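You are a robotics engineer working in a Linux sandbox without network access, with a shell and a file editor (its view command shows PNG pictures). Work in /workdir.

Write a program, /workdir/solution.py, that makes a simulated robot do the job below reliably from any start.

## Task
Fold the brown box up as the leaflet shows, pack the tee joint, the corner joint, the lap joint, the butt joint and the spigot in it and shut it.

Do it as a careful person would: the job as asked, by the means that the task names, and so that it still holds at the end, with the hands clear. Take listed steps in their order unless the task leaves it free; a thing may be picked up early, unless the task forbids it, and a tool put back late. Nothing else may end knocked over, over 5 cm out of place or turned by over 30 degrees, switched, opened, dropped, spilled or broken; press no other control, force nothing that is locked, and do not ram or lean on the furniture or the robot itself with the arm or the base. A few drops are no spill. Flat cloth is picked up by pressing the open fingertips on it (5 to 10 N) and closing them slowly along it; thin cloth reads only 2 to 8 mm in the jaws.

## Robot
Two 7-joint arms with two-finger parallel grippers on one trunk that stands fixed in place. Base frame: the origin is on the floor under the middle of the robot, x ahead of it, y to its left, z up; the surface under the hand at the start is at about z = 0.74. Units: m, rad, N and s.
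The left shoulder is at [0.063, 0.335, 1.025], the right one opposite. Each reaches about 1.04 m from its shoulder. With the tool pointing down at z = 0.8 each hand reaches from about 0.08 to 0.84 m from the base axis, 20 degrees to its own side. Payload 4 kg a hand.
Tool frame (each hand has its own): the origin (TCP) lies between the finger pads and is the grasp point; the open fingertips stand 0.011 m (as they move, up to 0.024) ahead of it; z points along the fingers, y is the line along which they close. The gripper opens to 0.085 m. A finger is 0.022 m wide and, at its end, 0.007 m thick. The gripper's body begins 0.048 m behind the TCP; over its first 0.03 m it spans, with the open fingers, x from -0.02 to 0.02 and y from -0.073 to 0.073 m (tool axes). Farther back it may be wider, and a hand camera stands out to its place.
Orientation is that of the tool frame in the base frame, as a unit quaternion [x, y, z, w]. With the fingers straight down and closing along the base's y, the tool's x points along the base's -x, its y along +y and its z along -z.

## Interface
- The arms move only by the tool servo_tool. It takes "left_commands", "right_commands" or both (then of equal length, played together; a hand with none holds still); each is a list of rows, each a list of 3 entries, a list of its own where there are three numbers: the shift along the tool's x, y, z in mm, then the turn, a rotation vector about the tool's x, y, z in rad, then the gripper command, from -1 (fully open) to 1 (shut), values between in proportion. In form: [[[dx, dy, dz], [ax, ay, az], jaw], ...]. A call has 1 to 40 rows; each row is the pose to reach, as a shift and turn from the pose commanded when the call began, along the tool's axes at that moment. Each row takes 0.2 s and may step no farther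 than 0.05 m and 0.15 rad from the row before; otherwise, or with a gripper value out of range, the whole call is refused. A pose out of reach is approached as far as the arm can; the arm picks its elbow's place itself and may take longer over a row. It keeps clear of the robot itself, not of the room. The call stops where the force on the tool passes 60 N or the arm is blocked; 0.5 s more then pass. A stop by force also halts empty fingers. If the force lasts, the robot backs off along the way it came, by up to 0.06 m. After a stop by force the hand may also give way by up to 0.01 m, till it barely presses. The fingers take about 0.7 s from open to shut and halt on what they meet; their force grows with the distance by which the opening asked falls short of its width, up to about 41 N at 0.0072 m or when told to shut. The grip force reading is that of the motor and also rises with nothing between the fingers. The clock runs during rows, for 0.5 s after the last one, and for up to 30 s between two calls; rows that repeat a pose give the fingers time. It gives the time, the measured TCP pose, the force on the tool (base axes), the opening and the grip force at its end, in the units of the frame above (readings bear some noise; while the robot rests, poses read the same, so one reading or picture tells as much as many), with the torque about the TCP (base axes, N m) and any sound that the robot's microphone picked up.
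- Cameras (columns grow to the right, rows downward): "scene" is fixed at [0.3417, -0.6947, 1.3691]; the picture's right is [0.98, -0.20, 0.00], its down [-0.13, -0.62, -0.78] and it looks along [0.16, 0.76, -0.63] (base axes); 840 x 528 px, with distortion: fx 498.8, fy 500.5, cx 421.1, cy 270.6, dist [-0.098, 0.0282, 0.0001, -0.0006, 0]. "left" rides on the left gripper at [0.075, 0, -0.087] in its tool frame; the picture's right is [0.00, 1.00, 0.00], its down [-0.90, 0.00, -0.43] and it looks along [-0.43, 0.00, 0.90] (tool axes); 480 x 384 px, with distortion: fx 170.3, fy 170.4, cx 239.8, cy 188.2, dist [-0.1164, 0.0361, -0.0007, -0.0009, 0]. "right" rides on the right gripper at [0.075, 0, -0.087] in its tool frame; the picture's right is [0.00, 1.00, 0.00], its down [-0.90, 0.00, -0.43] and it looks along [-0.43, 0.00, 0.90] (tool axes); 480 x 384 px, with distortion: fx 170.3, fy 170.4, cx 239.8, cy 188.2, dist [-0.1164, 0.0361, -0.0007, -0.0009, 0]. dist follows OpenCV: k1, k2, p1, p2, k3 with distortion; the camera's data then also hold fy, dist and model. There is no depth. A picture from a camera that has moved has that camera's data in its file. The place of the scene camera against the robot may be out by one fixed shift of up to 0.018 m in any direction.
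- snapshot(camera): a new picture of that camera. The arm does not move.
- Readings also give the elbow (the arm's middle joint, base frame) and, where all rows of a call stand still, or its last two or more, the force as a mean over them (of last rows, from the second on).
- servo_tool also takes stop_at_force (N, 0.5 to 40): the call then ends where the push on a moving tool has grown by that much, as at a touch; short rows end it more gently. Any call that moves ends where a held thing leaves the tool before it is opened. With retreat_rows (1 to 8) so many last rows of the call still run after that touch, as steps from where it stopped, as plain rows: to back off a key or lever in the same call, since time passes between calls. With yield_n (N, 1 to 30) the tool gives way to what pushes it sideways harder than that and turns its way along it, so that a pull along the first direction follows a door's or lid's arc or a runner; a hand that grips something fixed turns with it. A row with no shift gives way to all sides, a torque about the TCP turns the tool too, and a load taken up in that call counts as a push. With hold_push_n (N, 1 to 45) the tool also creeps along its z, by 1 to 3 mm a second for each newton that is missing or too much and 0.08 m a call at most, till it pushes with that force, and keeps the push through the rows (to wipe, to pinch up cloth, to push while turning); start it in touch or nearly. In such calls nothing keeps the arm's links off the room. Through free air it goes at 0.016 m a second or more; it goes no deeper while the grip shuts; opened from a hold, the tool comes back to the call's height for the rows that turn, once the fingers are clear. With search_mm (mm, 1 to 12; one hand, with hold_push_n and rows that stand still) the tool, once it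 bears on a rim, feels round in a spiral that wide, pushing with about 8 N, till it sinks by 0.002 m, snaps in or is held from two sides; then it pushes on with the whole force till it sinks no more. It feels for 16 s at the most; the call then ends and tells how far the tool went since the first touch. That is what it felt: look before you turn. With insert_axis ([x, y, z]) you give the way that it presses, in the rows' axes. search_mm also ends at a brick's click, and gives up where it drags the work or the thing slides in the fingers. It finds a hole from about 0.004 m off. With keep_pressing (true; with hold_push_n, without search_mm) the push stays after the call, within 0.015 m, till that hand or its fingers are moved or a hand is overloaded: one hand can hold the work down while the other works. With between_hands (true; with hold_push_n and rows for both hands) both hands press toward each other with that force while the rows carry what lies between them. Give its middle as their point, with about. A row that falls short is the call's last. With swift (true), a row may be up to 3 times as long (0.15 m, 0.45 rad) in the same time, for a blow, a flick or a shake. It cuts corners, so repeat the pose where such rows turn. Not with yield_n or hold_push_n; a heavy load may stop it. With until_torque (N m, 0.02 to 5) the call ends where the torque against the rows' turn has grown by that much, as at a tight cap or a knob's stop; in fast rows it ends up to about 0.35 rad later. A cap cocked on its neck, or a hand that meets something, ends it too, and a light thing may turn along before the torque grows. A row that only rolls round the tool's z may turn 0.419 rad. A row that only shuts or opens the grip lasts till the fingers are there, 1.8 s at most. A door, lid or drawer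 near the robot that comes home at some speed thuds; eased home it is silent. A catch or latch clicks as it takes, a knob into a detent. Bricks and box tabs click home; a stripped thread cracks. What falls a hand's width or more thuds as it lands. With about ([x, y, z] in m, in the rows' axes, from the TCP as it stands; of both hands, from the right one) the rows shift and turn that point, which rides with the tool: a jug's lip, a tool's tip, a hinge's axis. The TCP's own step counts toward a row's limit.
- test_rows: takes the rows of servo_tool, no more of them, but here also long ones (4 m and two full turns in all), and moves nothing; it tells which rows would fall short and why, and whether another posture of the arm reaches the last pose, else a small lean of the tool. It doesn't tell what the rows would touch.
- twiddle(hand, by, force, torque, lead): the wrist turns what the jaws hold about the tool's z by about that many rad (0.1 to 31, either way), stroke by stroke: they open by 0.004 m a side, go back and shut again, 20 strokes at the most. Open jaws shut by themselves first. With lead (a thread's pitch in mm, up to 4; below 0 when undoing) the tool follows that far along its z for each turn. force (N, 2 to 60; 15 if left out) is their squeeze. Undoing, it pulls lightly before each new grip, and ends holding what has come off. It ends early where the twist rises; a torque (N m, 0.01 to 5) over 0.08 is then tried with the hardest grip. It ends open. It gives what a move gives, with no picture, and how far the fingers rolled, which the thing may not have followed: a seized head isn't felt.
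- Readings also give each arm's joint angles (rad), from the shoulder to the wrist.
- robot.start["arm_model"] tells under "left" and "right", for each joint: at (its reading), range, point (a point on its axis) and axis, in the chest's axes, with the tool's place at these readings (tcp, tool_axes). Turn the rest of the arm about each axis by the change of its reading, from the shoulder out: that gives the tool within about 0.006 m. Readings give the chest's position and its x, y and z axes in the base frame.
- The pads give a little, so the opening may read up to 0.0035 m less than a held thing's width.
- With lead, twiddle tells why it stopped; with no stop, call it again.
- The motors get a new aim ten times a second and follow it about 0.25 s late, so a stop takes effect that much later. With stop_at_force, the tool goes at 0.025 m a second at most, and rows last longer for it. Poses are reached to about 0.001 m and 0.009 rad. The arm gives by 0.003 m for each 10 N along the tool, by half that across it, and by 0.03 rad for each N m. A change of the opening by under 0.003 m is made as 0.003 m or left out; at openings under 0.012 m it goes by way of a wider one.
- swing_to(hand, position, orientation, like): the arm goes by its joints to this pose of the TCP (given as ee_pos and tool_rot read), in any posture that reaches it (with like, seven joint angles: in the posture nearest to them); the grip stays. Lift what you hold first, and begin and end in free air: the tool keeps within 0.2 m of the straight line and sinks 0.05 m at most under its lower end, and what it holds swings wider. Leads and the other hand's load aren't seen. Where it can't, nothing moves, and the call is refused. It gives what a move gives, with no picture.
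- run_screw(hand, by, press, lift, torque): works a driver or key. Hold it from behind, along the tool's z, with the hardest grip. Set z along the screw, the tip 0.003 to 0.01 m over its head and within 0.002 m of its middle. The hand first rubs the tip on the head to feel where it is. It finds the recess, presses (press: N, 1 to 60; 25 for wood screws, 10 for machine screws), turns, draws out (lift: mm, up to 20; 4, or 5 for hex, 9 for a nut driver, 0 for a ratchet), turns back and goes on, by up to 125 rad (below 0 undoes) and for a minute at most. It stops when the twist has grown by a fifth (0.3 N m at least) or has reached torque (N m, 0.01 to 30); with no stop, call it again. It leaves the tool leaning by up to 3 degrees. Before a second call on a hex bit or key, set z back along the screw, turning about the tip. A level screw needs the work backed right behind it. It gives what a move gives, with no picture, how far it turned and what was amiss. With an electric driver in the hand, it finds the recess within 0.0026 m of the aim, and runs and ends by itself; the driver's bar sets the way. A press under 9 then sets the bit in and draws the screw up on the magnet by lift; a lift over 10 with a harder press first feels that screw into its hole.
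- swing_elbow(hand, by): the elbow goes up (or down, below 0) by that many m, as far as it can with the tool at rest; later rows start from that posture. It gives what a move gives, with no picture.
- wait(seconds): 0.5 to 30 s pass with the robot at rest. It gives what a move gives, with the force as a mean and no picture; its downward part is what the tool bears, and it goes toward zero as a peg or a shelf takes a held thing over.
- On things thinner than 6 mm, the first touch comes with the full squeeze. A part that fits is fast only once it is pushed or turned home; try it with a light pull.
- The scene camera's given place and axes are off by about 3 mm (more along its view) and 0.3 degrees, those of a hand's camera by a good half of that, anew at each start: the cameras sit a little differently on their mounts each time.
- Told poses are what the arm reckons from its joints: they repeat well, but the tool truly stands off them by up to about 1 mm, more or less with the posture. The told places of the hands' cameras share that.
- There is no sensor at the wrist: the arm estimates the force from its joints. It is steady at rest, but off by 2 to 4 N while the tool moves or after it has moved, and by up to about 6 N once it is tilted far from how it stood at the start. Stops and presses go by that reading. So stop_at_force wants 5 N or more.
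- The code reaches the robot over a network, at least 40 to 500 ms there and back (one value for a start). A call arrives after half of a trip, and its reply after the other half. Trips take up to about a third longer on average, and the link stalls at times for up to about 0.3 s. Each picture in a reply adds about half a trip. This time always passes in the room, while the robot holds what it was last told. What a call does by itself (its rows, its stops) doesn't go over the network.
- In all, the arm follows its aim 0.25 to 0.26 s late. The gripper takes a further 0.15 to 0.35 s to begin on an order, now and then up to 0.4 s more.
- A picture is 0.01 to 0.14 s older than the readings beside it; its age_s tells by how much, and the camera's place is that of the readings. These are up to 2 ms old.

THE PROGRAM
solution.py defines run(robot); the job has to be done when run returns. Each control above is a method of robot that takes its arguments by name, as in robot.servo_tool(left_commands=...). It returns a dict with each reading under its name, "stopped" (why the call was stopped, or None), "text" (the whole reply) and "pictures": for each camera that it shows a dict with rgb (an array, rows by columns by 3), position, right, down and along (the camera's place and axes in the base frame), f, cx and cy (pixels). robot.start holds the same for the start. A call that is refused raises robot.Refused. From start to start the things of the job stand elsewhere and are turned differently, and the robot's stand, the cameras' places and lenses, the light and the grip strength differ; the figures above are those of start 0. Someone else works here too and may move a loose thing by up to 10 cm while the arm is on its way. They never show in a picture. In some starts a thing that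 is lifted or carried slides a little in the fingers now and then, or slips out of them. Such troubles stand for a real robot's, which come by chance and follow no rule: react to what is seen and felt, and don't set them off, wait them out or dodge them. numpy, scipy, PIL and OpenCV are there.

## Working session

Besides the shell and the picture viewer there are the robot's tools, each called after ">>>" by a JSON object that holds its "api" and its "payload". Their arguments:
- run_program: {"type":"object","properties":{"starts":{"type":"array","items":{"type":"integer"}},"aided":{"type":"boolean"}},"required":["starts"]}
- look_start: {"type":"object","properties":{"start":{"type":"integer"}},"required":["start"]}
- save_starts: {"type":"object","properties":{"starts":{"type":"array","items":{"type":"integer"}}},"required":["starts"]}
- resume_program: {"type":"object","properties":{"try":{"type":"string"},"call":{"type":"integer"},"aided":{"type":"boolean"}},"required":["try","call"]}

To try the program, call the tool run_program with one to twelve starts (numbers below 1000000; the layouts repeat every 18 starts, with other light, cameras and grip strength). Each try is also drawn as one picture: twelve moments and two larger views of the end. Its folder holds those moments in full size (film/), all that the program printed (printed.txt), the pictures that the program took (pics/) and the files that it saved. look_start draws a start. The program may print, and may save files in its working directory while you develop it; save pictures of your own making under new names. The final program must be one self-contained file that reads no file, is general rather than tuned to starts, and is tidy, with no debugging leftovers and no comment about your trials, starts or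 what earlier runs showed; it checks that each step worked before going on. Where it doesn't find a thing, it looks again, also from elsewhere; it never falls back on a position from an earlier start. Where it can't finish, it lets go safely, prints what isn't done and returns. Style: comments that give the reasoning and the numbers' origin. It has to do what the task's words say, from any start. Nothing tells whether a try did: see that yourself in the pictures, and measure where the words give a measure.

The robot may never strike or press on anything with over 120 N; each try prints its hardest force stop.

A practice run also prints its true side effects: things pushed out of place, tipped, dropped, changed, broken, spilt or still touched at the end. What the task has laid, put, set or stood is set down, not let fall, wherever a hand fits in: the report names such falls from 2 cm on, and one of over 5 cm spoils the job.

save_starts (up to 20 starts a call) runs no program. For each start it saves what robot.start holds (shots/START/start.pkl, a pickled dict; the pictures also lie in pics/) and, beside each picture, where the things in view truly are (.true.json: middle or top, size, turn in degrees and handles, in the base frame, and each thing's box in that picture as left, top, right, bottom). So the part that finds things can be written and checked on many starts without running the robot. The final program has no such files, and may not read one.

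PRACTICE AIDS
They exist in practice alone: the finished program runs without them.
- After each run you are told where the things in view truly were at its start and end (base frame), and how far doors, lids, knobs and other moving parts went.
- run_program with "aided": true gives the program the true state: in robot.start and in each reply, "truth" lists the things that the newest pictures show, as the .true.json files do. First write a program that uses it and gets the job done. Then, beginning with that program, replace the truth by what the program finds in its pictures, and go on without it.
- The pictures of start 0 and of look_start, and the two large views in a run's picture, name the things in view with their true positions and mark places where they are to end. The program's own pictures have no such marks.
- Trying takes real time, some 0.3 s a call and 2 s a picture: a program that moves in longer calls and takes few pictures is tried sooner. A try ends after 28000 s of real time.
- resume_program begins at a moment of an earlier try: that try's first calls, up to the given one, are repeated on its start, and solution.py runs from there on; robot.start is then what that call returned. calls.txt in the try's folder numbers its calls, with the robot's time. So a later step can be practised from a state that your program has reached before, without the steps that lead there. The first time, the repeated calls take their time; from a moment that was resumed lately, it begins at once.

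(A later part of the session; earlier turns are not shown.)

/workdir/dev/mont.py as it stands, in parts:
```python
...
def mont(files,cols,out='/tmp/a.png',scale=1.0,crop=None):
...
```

View /workdir/runs/089_start201/film.png

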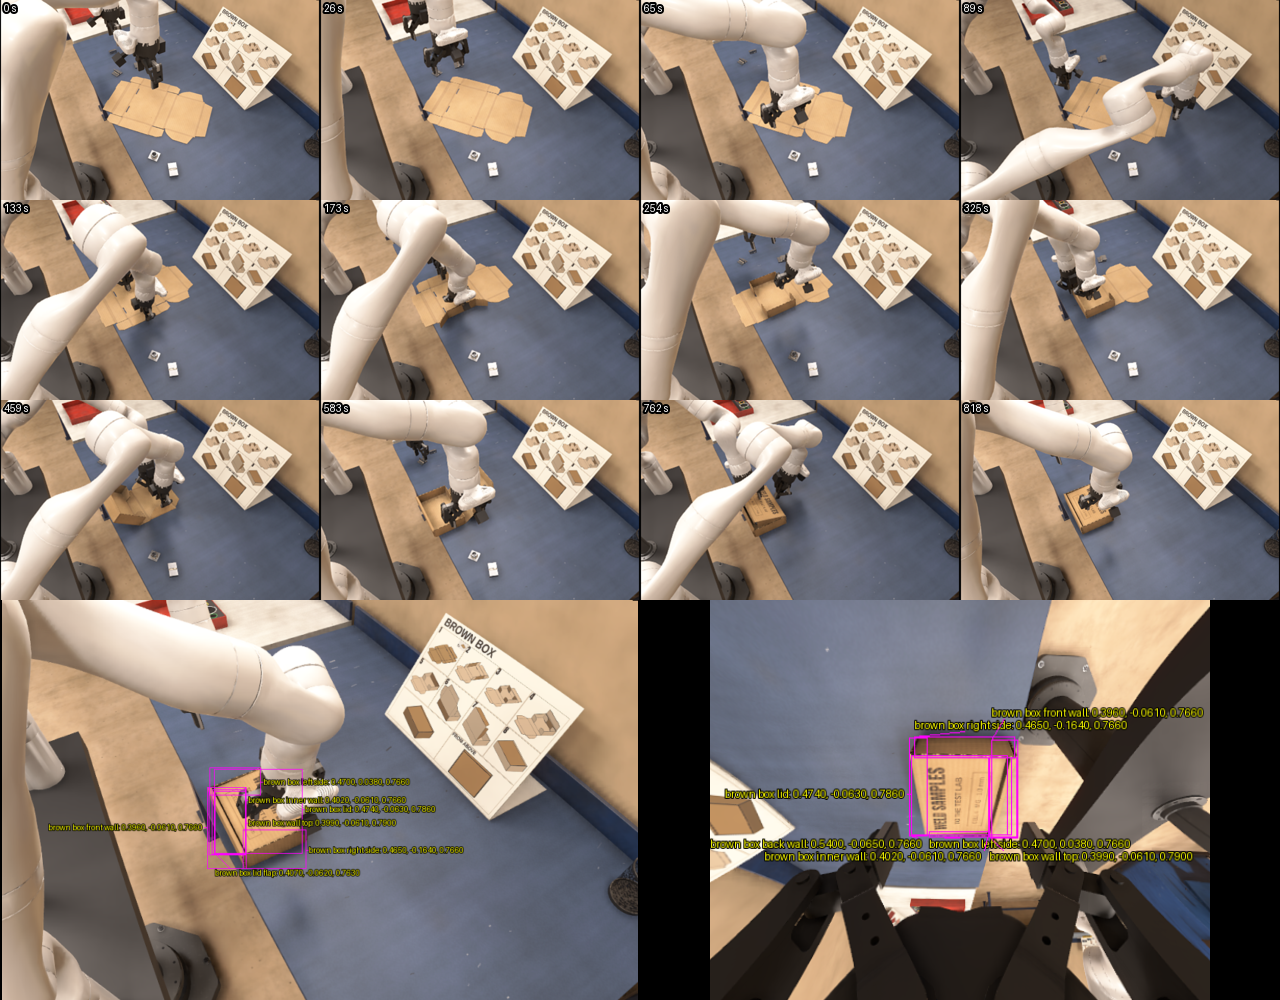

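```bash
cd /workdir; sed -n 1,80p dev/build.py; ls dev; tail -40 runs/089_start218/log.txt | cut -c1-260
```

```text
"""build.py [final] | [from=RUN:step] [last=step] [todo=a,b] [cheat=1] [extra=file]"""
import sys,glob,base64,pickle,zlib
o=dict(a.split('=',1) if '=' in a else (a,1) for a in sys.argv[1:])
s=''.join(open(f).read() for f in sorted(glob.glob('/workdir/src/*.py')))
if 'final' not in o:
    state=first=None
    if 'from' in o:
        run,first=o['from'].split(':'); d=glob.glob('/workdir/runs/%s*'%run)[0]
        raw=open('%s/state_%s.z'%(d,first),'rb').read(); state=base64.b64encode(raw).decode()
        print('resume',d.split('/')[-1],'call',pickle.loads(zlib.decompress(raw))['n'])
    s+=open('/workdir/dev/tail.py').read()
    if 'extra' in o: s+=open('/workdir/dev/'+o['extra']).read()
    s+='\nSRC=%r\nTRACE=%r; CAMS=%r'%([l if 'def ' in l else '' for l in s.split('\n')],o['trace'].split(',') if 'trace' in o else None,o.get('cams','right').split(','))
    s+='\nCHEAT=%r; FIRST=%r; LAST=%r; TODO=%r\nSTATE=%r\n'%(bool(o.get('cheat')),o.get('first',first),o.get('last'),o['todo'].split(',') if 'todo' in o else None,state)
open('/workdir/solution.py','w').write(s); compile(s,'solution.py','exec')
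build.py
e1.py
e10.py
e11.py
e12.py
e13.py
e14.py
e15.py
e16.py
e17.py
e18.py
e19.py
e2.py
e20.py
e21.py
e22.py
e23.py
e24.py
e25.py
e26.py
e27.py
e28.py
e29.py
e3.py
e30.py
e31.py
e32.py
e33.py
e4.py
e5.py
e6.py
e7.py
e8.py
e9.py
ed.py
handview.py
lib0.py
lib1.py
lib2.py
mock.py
mont.py
orthoall.py
poses.json
t1.py
t10.py
t11.py
t12.py
t13.py
t2.py
t3.py
t4.py
t5.py
t6.py
t7.py
t8.py
t9.py
tail.py
tv.py
util.py
== fold_all_ears 85 real 285
look 97 t=215 [449.4  -1. ] -0.3 left front ear=85 left back ear=84 n 365 3 | err [ 0.4 -2. ] 0.7  rs=92 rbe=-30 rfe=-30 ls=88 lbe=88 lfe=88
look 109 t=237 [449.2  -0.9] -0.3 right front ear=75 right back ear=85 n 373 0 | err [ 0.2 -1.9] 0.7  rs=80 rbe=89 rfe=89 ls=88 lbe=88 lfe=88
look 115 t=244 [449.4  -2. ] -0.4  n 422 0 | err [ 0.4 -2. ] 0.6  rs=92 rbe=89 rfe=89 ls=92 lbe=88 lfe=88
== fold_front 115 real 406
look 130 t=276 [449.5  -0.7] -0.2 front=34 inner=56 n 410 0 | err [ 0.5 -1.7] 0.8  front=34 inner=57 rs=92 rbe=89 rfe=89 ls=92 lbe=88 lfe=88
== latch 130 real 482
  HEARD 148 click, click
look 159 t=344 [447.5  -3. ] -2.8 front=88 n 413 0 | err [ 1.5 -2. ] 0.2  front=89 rim=93 inner=86 rs=92 rbe=89 rfe=90 ls=92 lbe=88 lfe=90
== fold_back 159 real 650
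look 168 t=358 [390.6 -60.1] 0.1  n 414 0 | err [ 0.6 -2.1] 0.1  front=89 rim=93 inner=86 rs=92 rbe=89 rfe=90 ls=92 lbe=88 lfe=90
look 177 t=398 [390.3 -59.8] 0.0 base=44 n 391 0 | err [-19.7  -1.8] 0.0 tilt front=89 rim=91 inner=89 rs=92 rbe=88 rfe=90 ls=92 lbe=88 lfe=90
== crease_lid 177 real 767
look 187 t=417 [389.6 -58.2] -0.7 base=43 flap=54 n 330 0 | err [-18.4  -2.2] 0.3 tilt front=89 rim=91 inner=89 rs=92 rbe=88 rfe=90 ls=92 lbe=88 lfe=90
look 199 t=448 [389.1 -57.9] -0.9 base=43 right wing=98 n 362 0 | err [-18.9  -1.9] 0.1 tilt front=89 rim=90 inner=89 rs=92 rbe=88 rfe=90 rw=94 ls=92 lbe=88 lfe=90
look 211 t=479 [389.5 -58.1] -0.8 base=43 left wing=96 n 388 0 | err [-18.5  -2.1] 0.2 tilt front=89 rim=90 inner=89 rs=92 rbe=88 rfe=90 rw=94 ls=92 lbe=88 lfe=90 lw=95
== set_down 211 real 947
look 220 t=496 [391.  -58.8] 0.0 back=41 n 453 0 | err [-0.  -1.8] 0.0  front=89 rim=90 inner=89 back=41 flap=51 rs=92 rbe=88 rfe=90 rw=94 ls=92 lbe=88 lfe=90 lw=95
== pack_all 220 real 979
survey 232 [391.1 -58.6 739.9] -0.0 limits 237.5 612.5 [374. 244.] [ 420. -334.] [448. 288.] [ 500. -275.] [653. 287.]
  moved 249-260 tee jo [655. 288.] [366. -88. 753.] 
  moved 262-273 corner [447. 286.] [365. -29. 753.] 
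  moved 275-286 lap jo [374. 242.] [423. -28. 751.] 
  moved 288-299 butt j [ 419. -331.] [419. -81. 750.] 
  moved 301-312 spigot [ 498. -277.] [ 412. -121.  753.] 
look 316 t=692 [390.8 -59. ] 0.1 back=41 lid=-1 n 443 0 | err [-0.2 -2. ] 0.1  front=89 rim=88 inner=91 back=41 flap=51 rs=92 rbe=88 rfe=90 rw=94 ls=92 lbe=88 lfe=90 lw=95
== shut 316 real 1316
  moved 316-333 tee jo [366. -88.] [361. -90. 753.] 
  moved 316-333 corner [365. -29.] [360. -31. 753.] 
  moved 316-333 lap jo [423. -28.] [418. -29. 751.] 
  moved 316-333 butt j [419. -81.] [415. -82. 750.] 
  moved 316-333 spigot [ 412. -121.] [ 408. -122.  753.] 
look 334 t=748 [385.6 -59.5] 0.5 back=87 lid=94 n 392 0 | err [-0.4 -1.5] 0.5  front=89 rim=88 inner=91 back=41 lid=95 flap=51 rs=91 rbe=90 rfe=90 rw=94 ls=92 lbe=90 lfe=90 lw=95
  moved 334-339 tee jo [361. -90.] [369. -90. 753.] 
  moved 334-339 corner [360. -31.] [368. -31. 753.] 
  moved 334-339 lap jo [418. -29.] [426. -29. 751.] 
  moved 334-339 butt j [415. -82.] [422. -82. 750.] 
  moved 334-339 spigot [ 408. -122.] [ 415. -122.  753.] 
look 340 t=772 [393.3 -60.1] 0.4 back=87 lid=95 n 354 0 | err [-0.7 -2.1] 0.4  front=89 rim=88 inner=91 back=41 lid=95 flap=51 rs=91 rbe=90 rfe=90 rw=94 ls=92 lbe=90 lfe=90 lw=95
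real 1480
```

```bash
cd /workdir; sed -n 45,132p src/d_folding.py; cat dev/e33.py
```

```text
        x = min(max(450, bench.edge + 180), bench.leaflet - 270)      # the blank sweeps 245 mm round
        end = Frame(x, 0, bench.arms.table, heading) if heading else work_places(bench)[0].shifted(0, 60)
        moves.append((angle, span, between(middle, end, 12)))
        middle = end
    return moves


def clamp_and_turn(bench):
    arms = bench.arms
    angle, span, frames = turning_plan(bench)[0]
    lines = [frame.shifted(0, 0, -angle) for frame in frames]

    def at(line, hand, out, z=0.3):
        return line.pose(hand, (SIDE[hand] * (span + out), 0, z), -90, touch=(-SIDE[hand] * 11, 0))

    arms.travel({hand: at(lines[0], hand, 9, 30) for hand in SIDE})
    # 4 mm too far make 6 N: enough to drag the blank, too little to buckle it.
    arms.go({hand: [at(lines[0], hand, 9), at(lines[0], hand, -4)] for hand in SIDE}, step=6)
    arms.go({hand: [at(line, hand, -4) for line in lines] for hand in SIDE})
    arms.go({hand: [at(lines[-1], hand, 0), at(lines[-1], hand, 7, 2)] for hand in SIDE})


def stands_at(box, place, within=10):
    return np.linalg.norm(box.origin - place.origin) < within and abs(wrap(box.heading - place.heading)) < 3


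def slide(bench, place):
    """Pinch the locked front wall, set the tray down if it is tipped up, and slide the box."""
    def pinch(box, base, z, gap):
        return with_gap(box.pose('left', (-35, *tray_point(base, -68.4, z)), 90, (0, base), 10), gap)

    arms, box, base = bench.arms, bench.box, bench.folds.get('base', 0)
    arms.travel({'left': pinch(box, base, 68, 30), 'right': place.pose('right', (200, 0, 190), gap=85)}, 200)
    arms.go({'left': [pinch(box, base, 20, 30)]}, step=20)
    arms.go({'left': [pinch(box, base, 20, 0)] * 5})
    check_pinch(arms, 'left', 6, 14)
    arms.go({'left': [pinch(box, angle, 20, 0) for angle in np.arange(base, 0, -3)]
             + [pinch(frame, 0, 20, 0) for frame in between(box, place, 10)]})
    bench.box = place
    bench.folds.update(base=0, back=bench.folds.get('back', 0) + base)
    arms.go({'left': [pinch(place, 0, 20, 30)] * 5})


def check_pinch(arms, hand, least, most):
    if not least < arms.width(hand) < most:
        raise Hitch(f'the {hand} hand reads {arms.width(hand):.0f} mm, not {least} to {most}')


# --------------------------------------------------------------------------------------
# Folding
# --------------------------------------------------------------------------------------

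def holding(box, hand, at, lean=18):
    """A shut hand that touches the flat card at `at`, leaning out of the other's way."""
    return box.pose(hand, (*at, CARD), 90, (SIDE[hand] * lean, 0), 0, (SIDE[hand] * 11, 0))


def holding_base(box):
    """The knuckles bulge 63 mm out along the closing line. Turned this way, they let the front wall by."""
    return box.pose('left', (-32, 20, CARD), 0, (-15, 10), 0, (-7, 11))


def hold_down(arms, hand, pose, depth):
    arms.travel({hand: moved(pose, z=8)}, 80)
    arms.go({hand: [pose, arms.pressing(hand, pose, depth)]}, step=6)


class Crease:
    """Folds a flat panel over its hinge with the pad of the outer finger of a half-open hand."""

    GAP = 40

    def __init__(self, bench, hand, name, hinge, depth):
        self.bench, self.arms, self.hand, self.name = bench, bench.arms, hand, name
        self.hinge, self.across, self.depth = np.array(hinge), np.array(PANELS[name][2]), depth
        self.radius = depth - 8.5       # where the fingertip bears on the panel

    def at(self, x, z):
        """The fingertip x from the hinge and z over the table, leaning a little outward."""
        return self.bench.box.pose(self.hand, (*(self.hinge + self.across * x), z), 0 if self.across[0] else 90,
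                                   self.across * 8, self.GAP, self.across * self.GAP / 2)

    def arc(self, angle, extra=0):
        r, half = self.radius + extra, CARD / 2
        return self.at(r * cosd(angle) + half * sind(angle), half + r * sind(angle) - half * cosd(angle))

    def lift(self, hold, lean=18, squeeze=15, press=18):
        """Get the fingertip under the panel's edge while the other hand holds the card down.

DROPS = {'tee joint': 0.78, 'corner joint': 0.62, 'lap joint': 0.5, 'butt joint': 0.4, 'spigot': 0.95}; VIEWS = (0, 50)
_carry = Packing.carry_in
def carry_in(self, name, grip):
    if name not in DROPS: return _carry(self, name, grip)
    f = DROPS.pop(name); a = self.bench.arms
    def put(way, place):
        p = way[0] + (way[1] - way[0]) * f if f <= 1 else way[2] + (grip.pose(place, LOW) - way[2]) * (f - 1)
        a.go({grip.hand: [*way[:1 if f <= 1 else 3], p]})
        a.go({grip.hand: [with_gap(p, grip.width + 8)] * 4 + [moved(with_gap(p, grip.width + 8), z=25)] + [moved(p, z=25)] * 3})
        raise Hitch('the sample has slipped out')
    grip.put = put
    return _carry(self, name, grip)
Packing.carry_in = carry_in
```

```bash
cd /workdir; cat runs/088_start152/log.txt | cut -c1-220; cat runs/088_start152/printed.txt | head -30; ls runs/088_start152/pics | wc -l; cat dev/tail.py
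```

```text
== pack_all 228 real 0
survey 240 [390.3 -60.3 740.2] -0.0 limits 285.0 612.5 [378. 225.] [ 438. -290.] [479. 215.] [501. 311.] [ 613. -337.]
While packing the tee joint: the sample has slipped out
  moved 257-269 tee jo [478. 214.] [391.  15. 753.] 
look 270 t=608 [392.1 -60. ] -0.0 back=41 lid=-1 n 342 0 | err [ 2.1 -0. ] -0.0  front=89 rim=88 inner=91 back=40 flap=50 rs=91 rbe=88 rw=95 ls=92 lbe=88 lw=95
  moved 273-283 tee jo [391.  15.] [366. -89. 753.] 
While packing the corner joint: the sample has slipped out
  moved 285-297 corner [376. 224.] [392.  21. 763.] 90
look 298 t=678 [392.  -60.1] 0.0 back=42 lid=-2 n 344 0 | err [ 2.  -0.1] 0.0  front=89 rim=88 inner=91 back=40 flap=50 rs=91 rbe=88 rw=95 ls=92 lbe=88 lw=95
While packing: the corner joint is not to be seen in the box
survey 315 [391.1 -60.3 740.2] -0.0 limits 287.5 612.5 [ 438. -290.] [500. 311.] [ 613. -335.]
  moved 324-332 tee jo [366. -89.] [ 367. -134.  753.] 
  moved 324-332 corner [392.  21.] [393. -23. 763.] 90
look 333 t=756 [ 393.2 -105. ] 0.1 back=41 lid=-2 n 345 0 | err [ 2.2 -1. ] 0.1  front=89 rim=88 inner=91 back=40 flap=50 rs=91 rbe=88 rw=95 ls=92 lbe=88 lw=95
While packing: the corner joint may have been hidden by the box
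survey 347 [ 392.4 -105.3  740.2] 0.2 limits 285.0 612.5 [ 379. -217.] [ 438. -290.] [501. 311.] [ 614. -335.]
While packing the lap joint: the sample has slipped out
  moved 361-373 lap jo [500. 308.] [392.   8. 760.] 90
look 374 t=852 [ 393.3 -105.2] 0.2 back=42 lid=-2 n 320 1 | err [ 2.3 -0.2] 0.2  front=89 rim=86 inner=93 back=40 flap=50 rs=91 rbe=88 rw=95 ls=92 lbe=88 lw=95
While packing: the lap joint is not to be seen in the box
survey 391 [ 392.7 -105.4  740.2] 0.1 limits 287.5 615.0 [ 378. -217.] [ 438. -290.] [ 612. -335.]
  moved 400-408 tee jo [ 367. -134.] [ 368. -149.  753.] 
  moved 400-408 corner [393. -23.] [394. -39. 763.] 90
look 409 t=924 [ 394.  -120.2] -0.0 back=41 lid=-1 n 330 0 | err [ 2.  -0.2] -0.0  front=89 rim=86 inner=93 back=40 flap=50 rs=91 rbe=88 rw=95 ls=92 lbe=88 lw=95
While packing: the lap joint may have been hidden by the box
survey 423 [ 393.3 -120.4  740.2] -0.1 limits 287.5 615.0 [394.  -1.] [ 438. -291.] [ 614. -335.] [ 664. -403.]
While packing: the sample is no longer where it was
survey 464 [ 393.6 -120.5  740.2] -0.1 limits 287.5 615.0 [393.  -1.] [ 438. -290.] [ 613. -335.]
While packing: the sample is no longer where it was
survey 502 [ 393.3 -120.2  740.2] -0.2 limits 285.0 615.0 [394.  -0.] [ 438. -290.] [ 614. -335.] [ 663. -403.]
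While packing: the sample is no longer where it was
survey 543 [ 393.7 -120.6  740.2] -0.1 limits 287.5 615.0 [392.  -1.] [ 438. -291.] [ 613. -335.]
While packing: the sample is no longer where it was
survey 581 [ 393.2 -120.4  740.2] -0.1 limits 285.0 615.0 [396.  -0.] [ 438. -290.] [ 614. -335.] [ 659. -401.]
While packing: the sample is no longer where it was
survey 622 [ 393.6 -120.5  740.2] -0.1 limits 287.5 615.0 [ 372. -234.] [391.  -1.] [ 438. -290.] [ 613. -335.]
While packing: the sample is no longer where it was
Not done: packing the lap joint, the butt joint, the spigot 
real 1450
While packing the tee joint: the sample has slipped out
While packing the corner joint: the sample has slipped out
While packing: the corner joint is not to be seen in the box
While packing: the corner joint may have been hidden by the box
While packing the lap joint: the sample has slipped out
While packing: the lap joint is not to be seen in the box
While packing: the lap joint may have been hidden by the box
While packing: the sample is no longer where it was
While packing: the sample is no longer where it was
While packing: the sample is no longer where it was
While packing: the sample is no longer where it was
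While packing: the sample is no longer where it was
While packing: the sample is no longer where it was
Not done: packing the lap joint, the butt joint, the spigot 
342


# ------------------------------------------------------------------ development only
import pickle, zlib, base64, json, time, traceback
np.set_printoptions(suppress=True, precision=1, linewidth=200)
_print = print
def print(*a, **k):
    with open('log.txt', 'a') as f: _print(*a, file=f)
    if str(a[0]).startswith(('While', 'Not done', 'The ', '  STOP', '  REACH')): _print(*a)
class Proxy:
    def __init__(s, robot, n=0): s.r, s.n, s.T, s.start, s.Refused, s.t = robot, n, {}, robot.start, robot.Refused, 0
    def __getattr__(s, name):
        def call(**kw):
            out = getattr(s.r, name)(**kw); s.n += 1; s.t = out.get('time_s', s.t)
            for t in out.get('truth', []) if name == 'snapshot' else ():
                o = s.T.get(t['name'])
                if o and not t['name'].startswith('brown') and 'centre' in t and np.linalg.norm(np.subtract(t['centre'], o['centre'])) > 0.004:
                    print('  moved %d-%d' % (o['n'], s.n), t['name'][:6], np.round(np.array(o['centre'][:2]) * 1000), np.round(np.array(t['centre']) * 1000), t.get('tilt') or '')
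            if name == 'snapshot': s.T.update({t['name']: dict(t, n=s.n) for t in out.get('truth', [])})
            if out.get('stopped') and 'stop_at_force' not in kw: print('  STOP', s.n, out['stopped'][:150])
            if out.get('heard'): print('  HEARD', s.n, out['heard'])
            for k in out:
                if 'out of reach' in k: print('  REACH', s.n, k[:30], out[k])
            return out
        return call
NAMES = {'front': 'front wall', 'back': 'back wall', 'rim': 'wall top', 'inner': 'inner wall', 'flap': 'lid flap', 'left wing': 'left lid wing', 'right wing': 'right lid wing'}
LOG = []
def true_state(R, since):
    b = R.T.get('brown box')
    folds = {k: R.T['brown box ' + NAMES.get(k, k)]['now'] for k in PANELS if 'brown box ' + NAMES.get(k, k) in R.T}
    return b and b['n'] > since and [b['centre'][0] * 1000, b['centre'][1] * 1000, wrap(b['yaw'] + 90), b.get('tilt')], folds
def short(folds): return ' '.join('%s=%.0f' % (''.join(w[0] for w in k.split()) if ' ' in k else k, v) for k, v in folds.items() if abs(v) > 1.5)
_measure = Bench.measure
def measure(self, pictures, hinges):
    R = self.robot; t = time.process_time(); out = _measure(self, pictures, hinges); box, folds = out[:2]
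    tb, tf = true_state(R, R.n - 2)
    print('look %d t=%.0f' % (R.n, R.t), box.origin[:2], '%.1f' % box.heading, ' '.join('%s=%.0f' % (k, folds[k]) for k in hinges), 'n', *out[2:],
          *(('| err', box.origin[:2] - tb[:2], '%.1f' % wrap(box.heading - tb[2]), 'tilt' if tb[3] else '', short(tf)) if tb else ()))
    LOG.append(dict(n=R.n, box=[*self.box.origin, self.box.heading], folds=dict(self.folds), hinges=list(hinges), true_box=tb, true_folds=tf,
                    cams={h: [c.table, c.card, list(c.mount)] for h, c in self.cameras.items()}))
    json.dump(LOG, open('looks.json', 'w'), default=float)
    if CHEAT and tb:
        if np.linalg.norm(box.origin[:2] - tb[:2]) > 3 or abs(wrap(box.heading - tb[2])) > 1.3: box = Frame(tb[0], tb[1], box.origin[2], tb[2]); print('  CHEAT')
        return (box, {**folds, **{k: tf[k] for k in hinges if k in tf}}, 999, *[0] * len(out[3:]))
    return out
Bench.measure = measure
_correct = Arms.correct_aims
def correct(self):
    for h in SIDE:
        d = self.pose(h) - self.aim[h]
        if np.abs(d).max() > 1.5: print('  aim off', h, d)
    _correct(self)
Arms.correct_aims = correct
_survey = Bench.map_table
def survey(self, p):
    _survey(self, p); print('survey %d' % self.robot.n, self.box.origin, '%.1f' % self.box.heading, 'limits', *self.plan.limits(), *[np.round(s) for s in self.plan.spots])
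Bench.map_table = survey
_touch = Grip.touch_down
def touch(self, way, place):
    out = _touch(self, way, place); abs(out) > 1 and print('  hang %d %.1f w %.1f' % (self.bench.robot.n, out, self.arms.width(self.hand))); return out
Grip.touch_down = touch
def tell(bench, h, tag='', cam=None):
    a = bench.arms; A = bench.box.axes; R = bench.robot
    if cam: n = R.n; R.snapshot(camera=cam); tb, tf = true_state(R, n)
    print('  ', R.n, tag, h[0], 'miss', a.miss(h) @ A, 'F', a.force(h) @ A, 'w %.1f' % a.width(h), *((tb, short(tf)) if cam else ()))
_go = Arms.go
BENCH = []
def go(self, ways, *a, **k):
    try: return _go(self, ways, *a, **k)
    finally:
        st = traceback.extract_stack(); f = st[-2]
        if TRACE and f.name in TRACE:
            R = self.robot; n = R.n; A = BENCH[0].box.axes
            for c in CAMS: R.snapshot(camera=c)
            tb, tf = true_state(R, n); tf = {k: v for k, v in tf.items() if R.T['brown box ' + NAMES.get(k, k)]['n'] > n and not (' ' in k and 'wing' not in k and 86 < v < 94)}
            print(' %d %s:%d' % (n, f.name, f.lineno - [x for x in range(f.lineno, 0, -1) if ('def ' + f.name + '(') in SRC[x - 1]][0]),
                  *['%s m%s F%s w%.1f' % (h[0], np.round(self.miss(h) @ A).astype(int), np.round(self.force(h) @ A).astype(int), self.width(h)) for h in SIDE], tb and np.round(tb[:3]).astype(int), 'tilt' if tb and tb[3] else '', short(tf))
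Arms.go = go
def save(bench, name):
    p = bench.plan; a = bench.arms
    state = dict(n=bench.robot.n, aim=a.aim, table=a.table, clicks=a.clicks, limits=(bench.edge, bench.leaflet), box=[*bench.box.origin, bench.box.heading], folds=bench.folds,
                 cams={h: c.__dict__ for h, c in bench.cameras.items()}, plan={k: v for k, v in p.__dict__.items() if k != 'points'})
    open('state_%s.z' % name, 'wb').write(zlib.compress(pickle.dumps(state)))
def restore(bench, s):
    a = bench.arms; a.aim, a.table, a.clicks = s['aim'], s['table'], s['clicks']; bench.box, bench.folds = Frame(*s['box']), s['folds']
    for h, c in s['cams'].items(): bench.cameras[h].__dict__.update(c)
    p = bench.plan = Plan.__new__(Plan); p.__dict__.update(s['plan'])
    p.points = np.stack([*np.meshgrid(p.XS, p.YS, indexing='ij'), np.full((len(p.XS), len(p.YS)), p.z + 6)], -1)
    bench.edge, bench.leaflet = s.get('limits') or (p.edge, p.leaflet)
    bench.robot.n = s['n']
    if 'left_ee_pos' not in a.reply: a.wait(0.5)
def run(robot):
    if TRACE: globals()['ensure'].__defaults__ = ((), 40, 1); globals()['make_room'] = lambda b: None
    t0 = time.time(); bench = Bench(Proxy(robot)); names = [s.__name__ for s in STEPS]; BENCH.append(bench)
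    if STATE: restore(bench, pickle.loads(zlib.decompress(base64.b64decode(STATE))))
    try:
        for name in (TODO or names[names.index(FIRST) if FIRST else 0:names.index(LAST) + 1 if LAST else None]):
            if bench.box: save(bench, name)
            print('==', name, bench.robot.n, 'real %.0f' % (time.time() - t0)); globals()[name](bench)
        save(bench, 'end')
    except (Unfinished, Hitch, robot.Refused) as trouble:
        print('Not done:', trouble, traceback.format_exc()[-600:] if isinstance(trouble, robot.Refused) else ''); bench.arms.let_go()
    except Exception: print('Not done: BUG', traceback.format_exc()[-900:])
    print('real %.0f' % (time.time() - t0))
```

```bash
cd /workdir; ls runs/088_start152/pics | grep png | tr '\n' ' ' | cut -c1-3500; cat dev/mont.py; sed -n 60,85p runs/088_start152/calls.txt | cut -c1-140
```

```text
274_left.png 276_right.png 277_left.png 279_right.png 280_left.png 282_right.png 283_left.png 285_right.png 286_left.png 290_left.png 293_right.png 296_left.png 299_left.png 303_right.png 305_left.png 318_right.png 319_left.png 322_left.png 333_left.png 335_left.png 348_right.png 349_left.png 352_left.png 357_right.png 358_left.png 360_right.png 361_left.png 363_right.png 364_left.png 366_right.png 367_left.png 370_right.png 373_left.png 376_right.png 385_right.png 386_left.png 390_right.png 391_left.png 393_right.png 394_left.png 396_right.png 397_left.png 399_right.png 400_left.png 404_right.png 407_right.png 410_left.png 413_right.png 415_left.png 428_right.png 429_left.png 432_left.png 436_right.png 437_left.png 440_right.png 441_left.png 443_right.png 444_left.png 446_right.png 447_left.png 450_right.png 453_right.png 456_right.png 465_right.png 466_left.png 470_right.png 471_left.png 473_right.png 474_left.png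 476_right.png 477_left.png 479_right.png 480_left.png 483_right.png 486_right.png 489_right.png 493_right.png 495_left.png 498_left.png 500_left.png 503_left.png 505_left.png 508_left.png 512_right.png 513_left.png 515_right.png 516_left.png 518_right.png 519_left.png 522_right.png 523_left.png 526_right.png 529_right.png 532_right.png 534_left.png 537_left.png 539_left.png 542_left.png 544_left.png 547_left.png 552_right.png 553_left.png 555_right.png 556_left.png 558_right.png 559_left.png 561_right.png 562_left.png 565_right.png 568_right.png 571_right.png 574_right.png 576_left.png 579_left.png 581_left.png 584_left.png 587_left.png 590_left.png 594_right.png 595_left.png 597_right.png 598_left.png 600_right.png 601_left.png 603_right.png 604_left.png 607_right.png 610_right.png 613_right.png 615_left.png 619_left.png 621_left.png 624_left.png 626_left.png 629_left.png 633_right.png 634_left.png 636_right.png 637_left.png 639_right.png 640_left.png 642_right.png 643_left.png 646_right.png 649_right.png 652_right.png 656_right.png 658_left.png 661_left.png 663_left.png 666_left.png 668_left.png 671_left.png 675_right.png 676_left.png 678_right.png 679_left.png 681_right.png 682_left.png 684_right.png 685_left.png 688_right.png 692_right.png 695_right.png 698_right.png 700_left.png 703_left.png 705_left.png 708_left.png 710_left.png 713_left.png 
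import sys,glob,numpy as np
from PIL import Image, ImageDraw
def mont(files,cols,out='/tmp/a.png',scale=1.0,crop=None):
    ims=[]
    for f in files:
        im=Image.open(f).convert('RGB') if isinstance(f,str) else Image.fromarray(f)
        if crop: im=im.crop(crop)
        im=im.resize((int(im.width*scale),int(im.height*scale)),Image.LANCZOS)
        if isinstance(f,str): ImageDraw.Draw(im).text((3,3),f.split('/')[-1][:-4],fill=(255,255,0))
        ims.append(im)
    w=max(i.width for i in ims); h=max(i.height for i in ims)
    M=Image.new('RGB',(w*cols,h*((len(ims)+cols-1)//cols)))
    for k,i in enumerate(ims): M.paste(i,(k%cols*w,k//cols*h))
    M.save(out)
60 126.9 s wait
61 127.0 s snapshot
62 127.2 s snapshot
63 131.0 s servo_tool
64 132.8 s servo_tool
65 135.8 s servo_tool
66 137.1 s servo_tool
67 141.3 s servo_tool
68 153.9 s wait
69 156.5 s servo_tool
70 161.1 s servo_tool
71 162.2 s wait
72 162.3 s snapshot
73 162.5 s snapshot
74 166.3 s servo_tool
75 168.9 s servo_tool
76 171.9 s servo_tool
77 173.2 s servo_tool
78 177.4 s servo_tool
79 190.0 s wait
80 192.0 s servo_tool
81 195.8 s servo_tool
82 196.9 s wait
83 197.1 s snapshot
84 197.3 s snapshot
85 199.4 s servo_tool
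```

```bash
cd /workdir/runs/088_start152/pics; python3 -c "
exec(open('/workdir/dev/mont.py').read())
mont(['352_left.png','432_left.png','495_left.png','498_left.png','500_left.png','503_left.png'],3,scale=1.0)"
```

```text
(no output)
```

View /tmp/a.png

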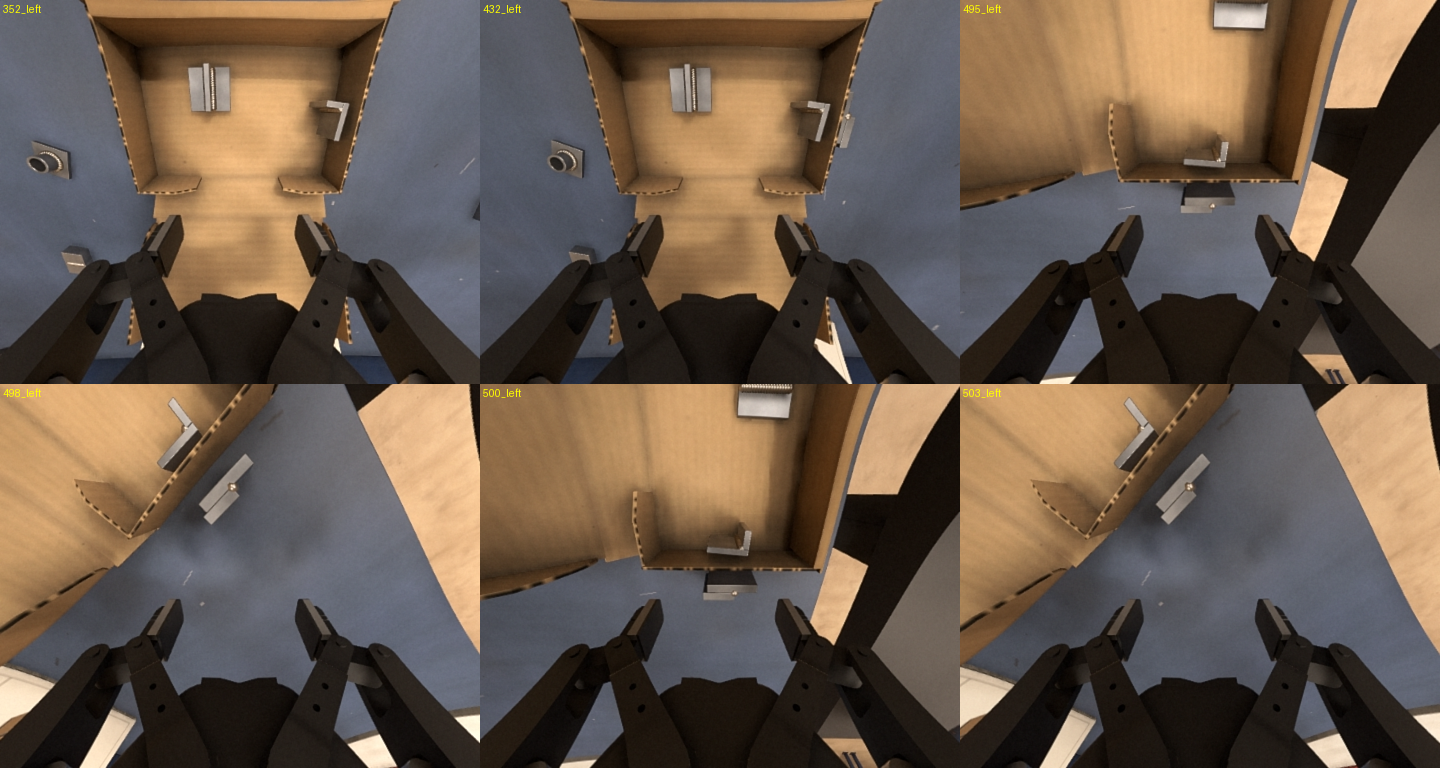

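```bash
cd /workdir; cp -r src /tmp/src_089; cat dev/ed.py; grep -n "sample(" src/*.py | cut -c1-150; python3 -m pyflakes --version; python3 -m pycodestyle --version; awk 'length>120{print FILENAME": "FNR": "length}' src/*.py
```

```text
def sub(f, a, b, n=1):
    s=open(f).read(); assert s.count(a)>=1, (f,a); assert n==0 or s.count(a)==n,(f,a,s.count(a)); open(f,'w').write(s.replace(a,b))
def span(f, a, b, new):
    s=open(f).read(); i=s.index(a); j=s.index(b,i+1) if b else len(s); open(f,'w').write(s[:i]+new+s[j:])
G,V,M,F,J=['/workdir/src/'+x+'.py' for x in ('a_geometry','b_vision','c_motion','d_folding','e_job')]
T='/workdir/dev/tail.py'
src/b_vision.py:68:def sample(image, pixels):
src/b_vision.py:104:    exposed = np.all(sample(picture.cover(solids), lines[:, (offsets >= 2) & (offsets <= 4)]) < 0.5, 1)
src/b_vision.py:105:    warmth = sample(picture.warmth(), lines)
src/b_vision.py:107:    brown = sample(picture.red - math.exp(picture.camera.table) * picture.blue, lines)
src/b_vision.py:186:        views = np.sort([sample(np.where(p.cover(solids), math.nan, p.warmth()), at)
src/b_vision.py:196:            seen = np.concatenate([sample(p.chroma, at)[near]
src/b_vision.py:292:        warmth = cv2.GaussianBlur(np.nan_to_num(sample(picture.warmth(), pixels)), (0, 0), 1)
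src/b_vision.py:293:        self.light = np.nan_to_num(sample(np.log(picture.red + picture.blue), pixels))
src/b_vision.py: 296: 121
src/c_motion.py: 209: 121
src/d_folding.py: 144: 122
src/d_folding.py: 252: 123
src/d_folding.py: 372: 130
src/d_folding.py: 374: 127
src/d_folding.py: 376: 129
src/d_folding.py: 399: 121
python3.13: No module named pyflakes
python3.13: No module named pycodestyle
```

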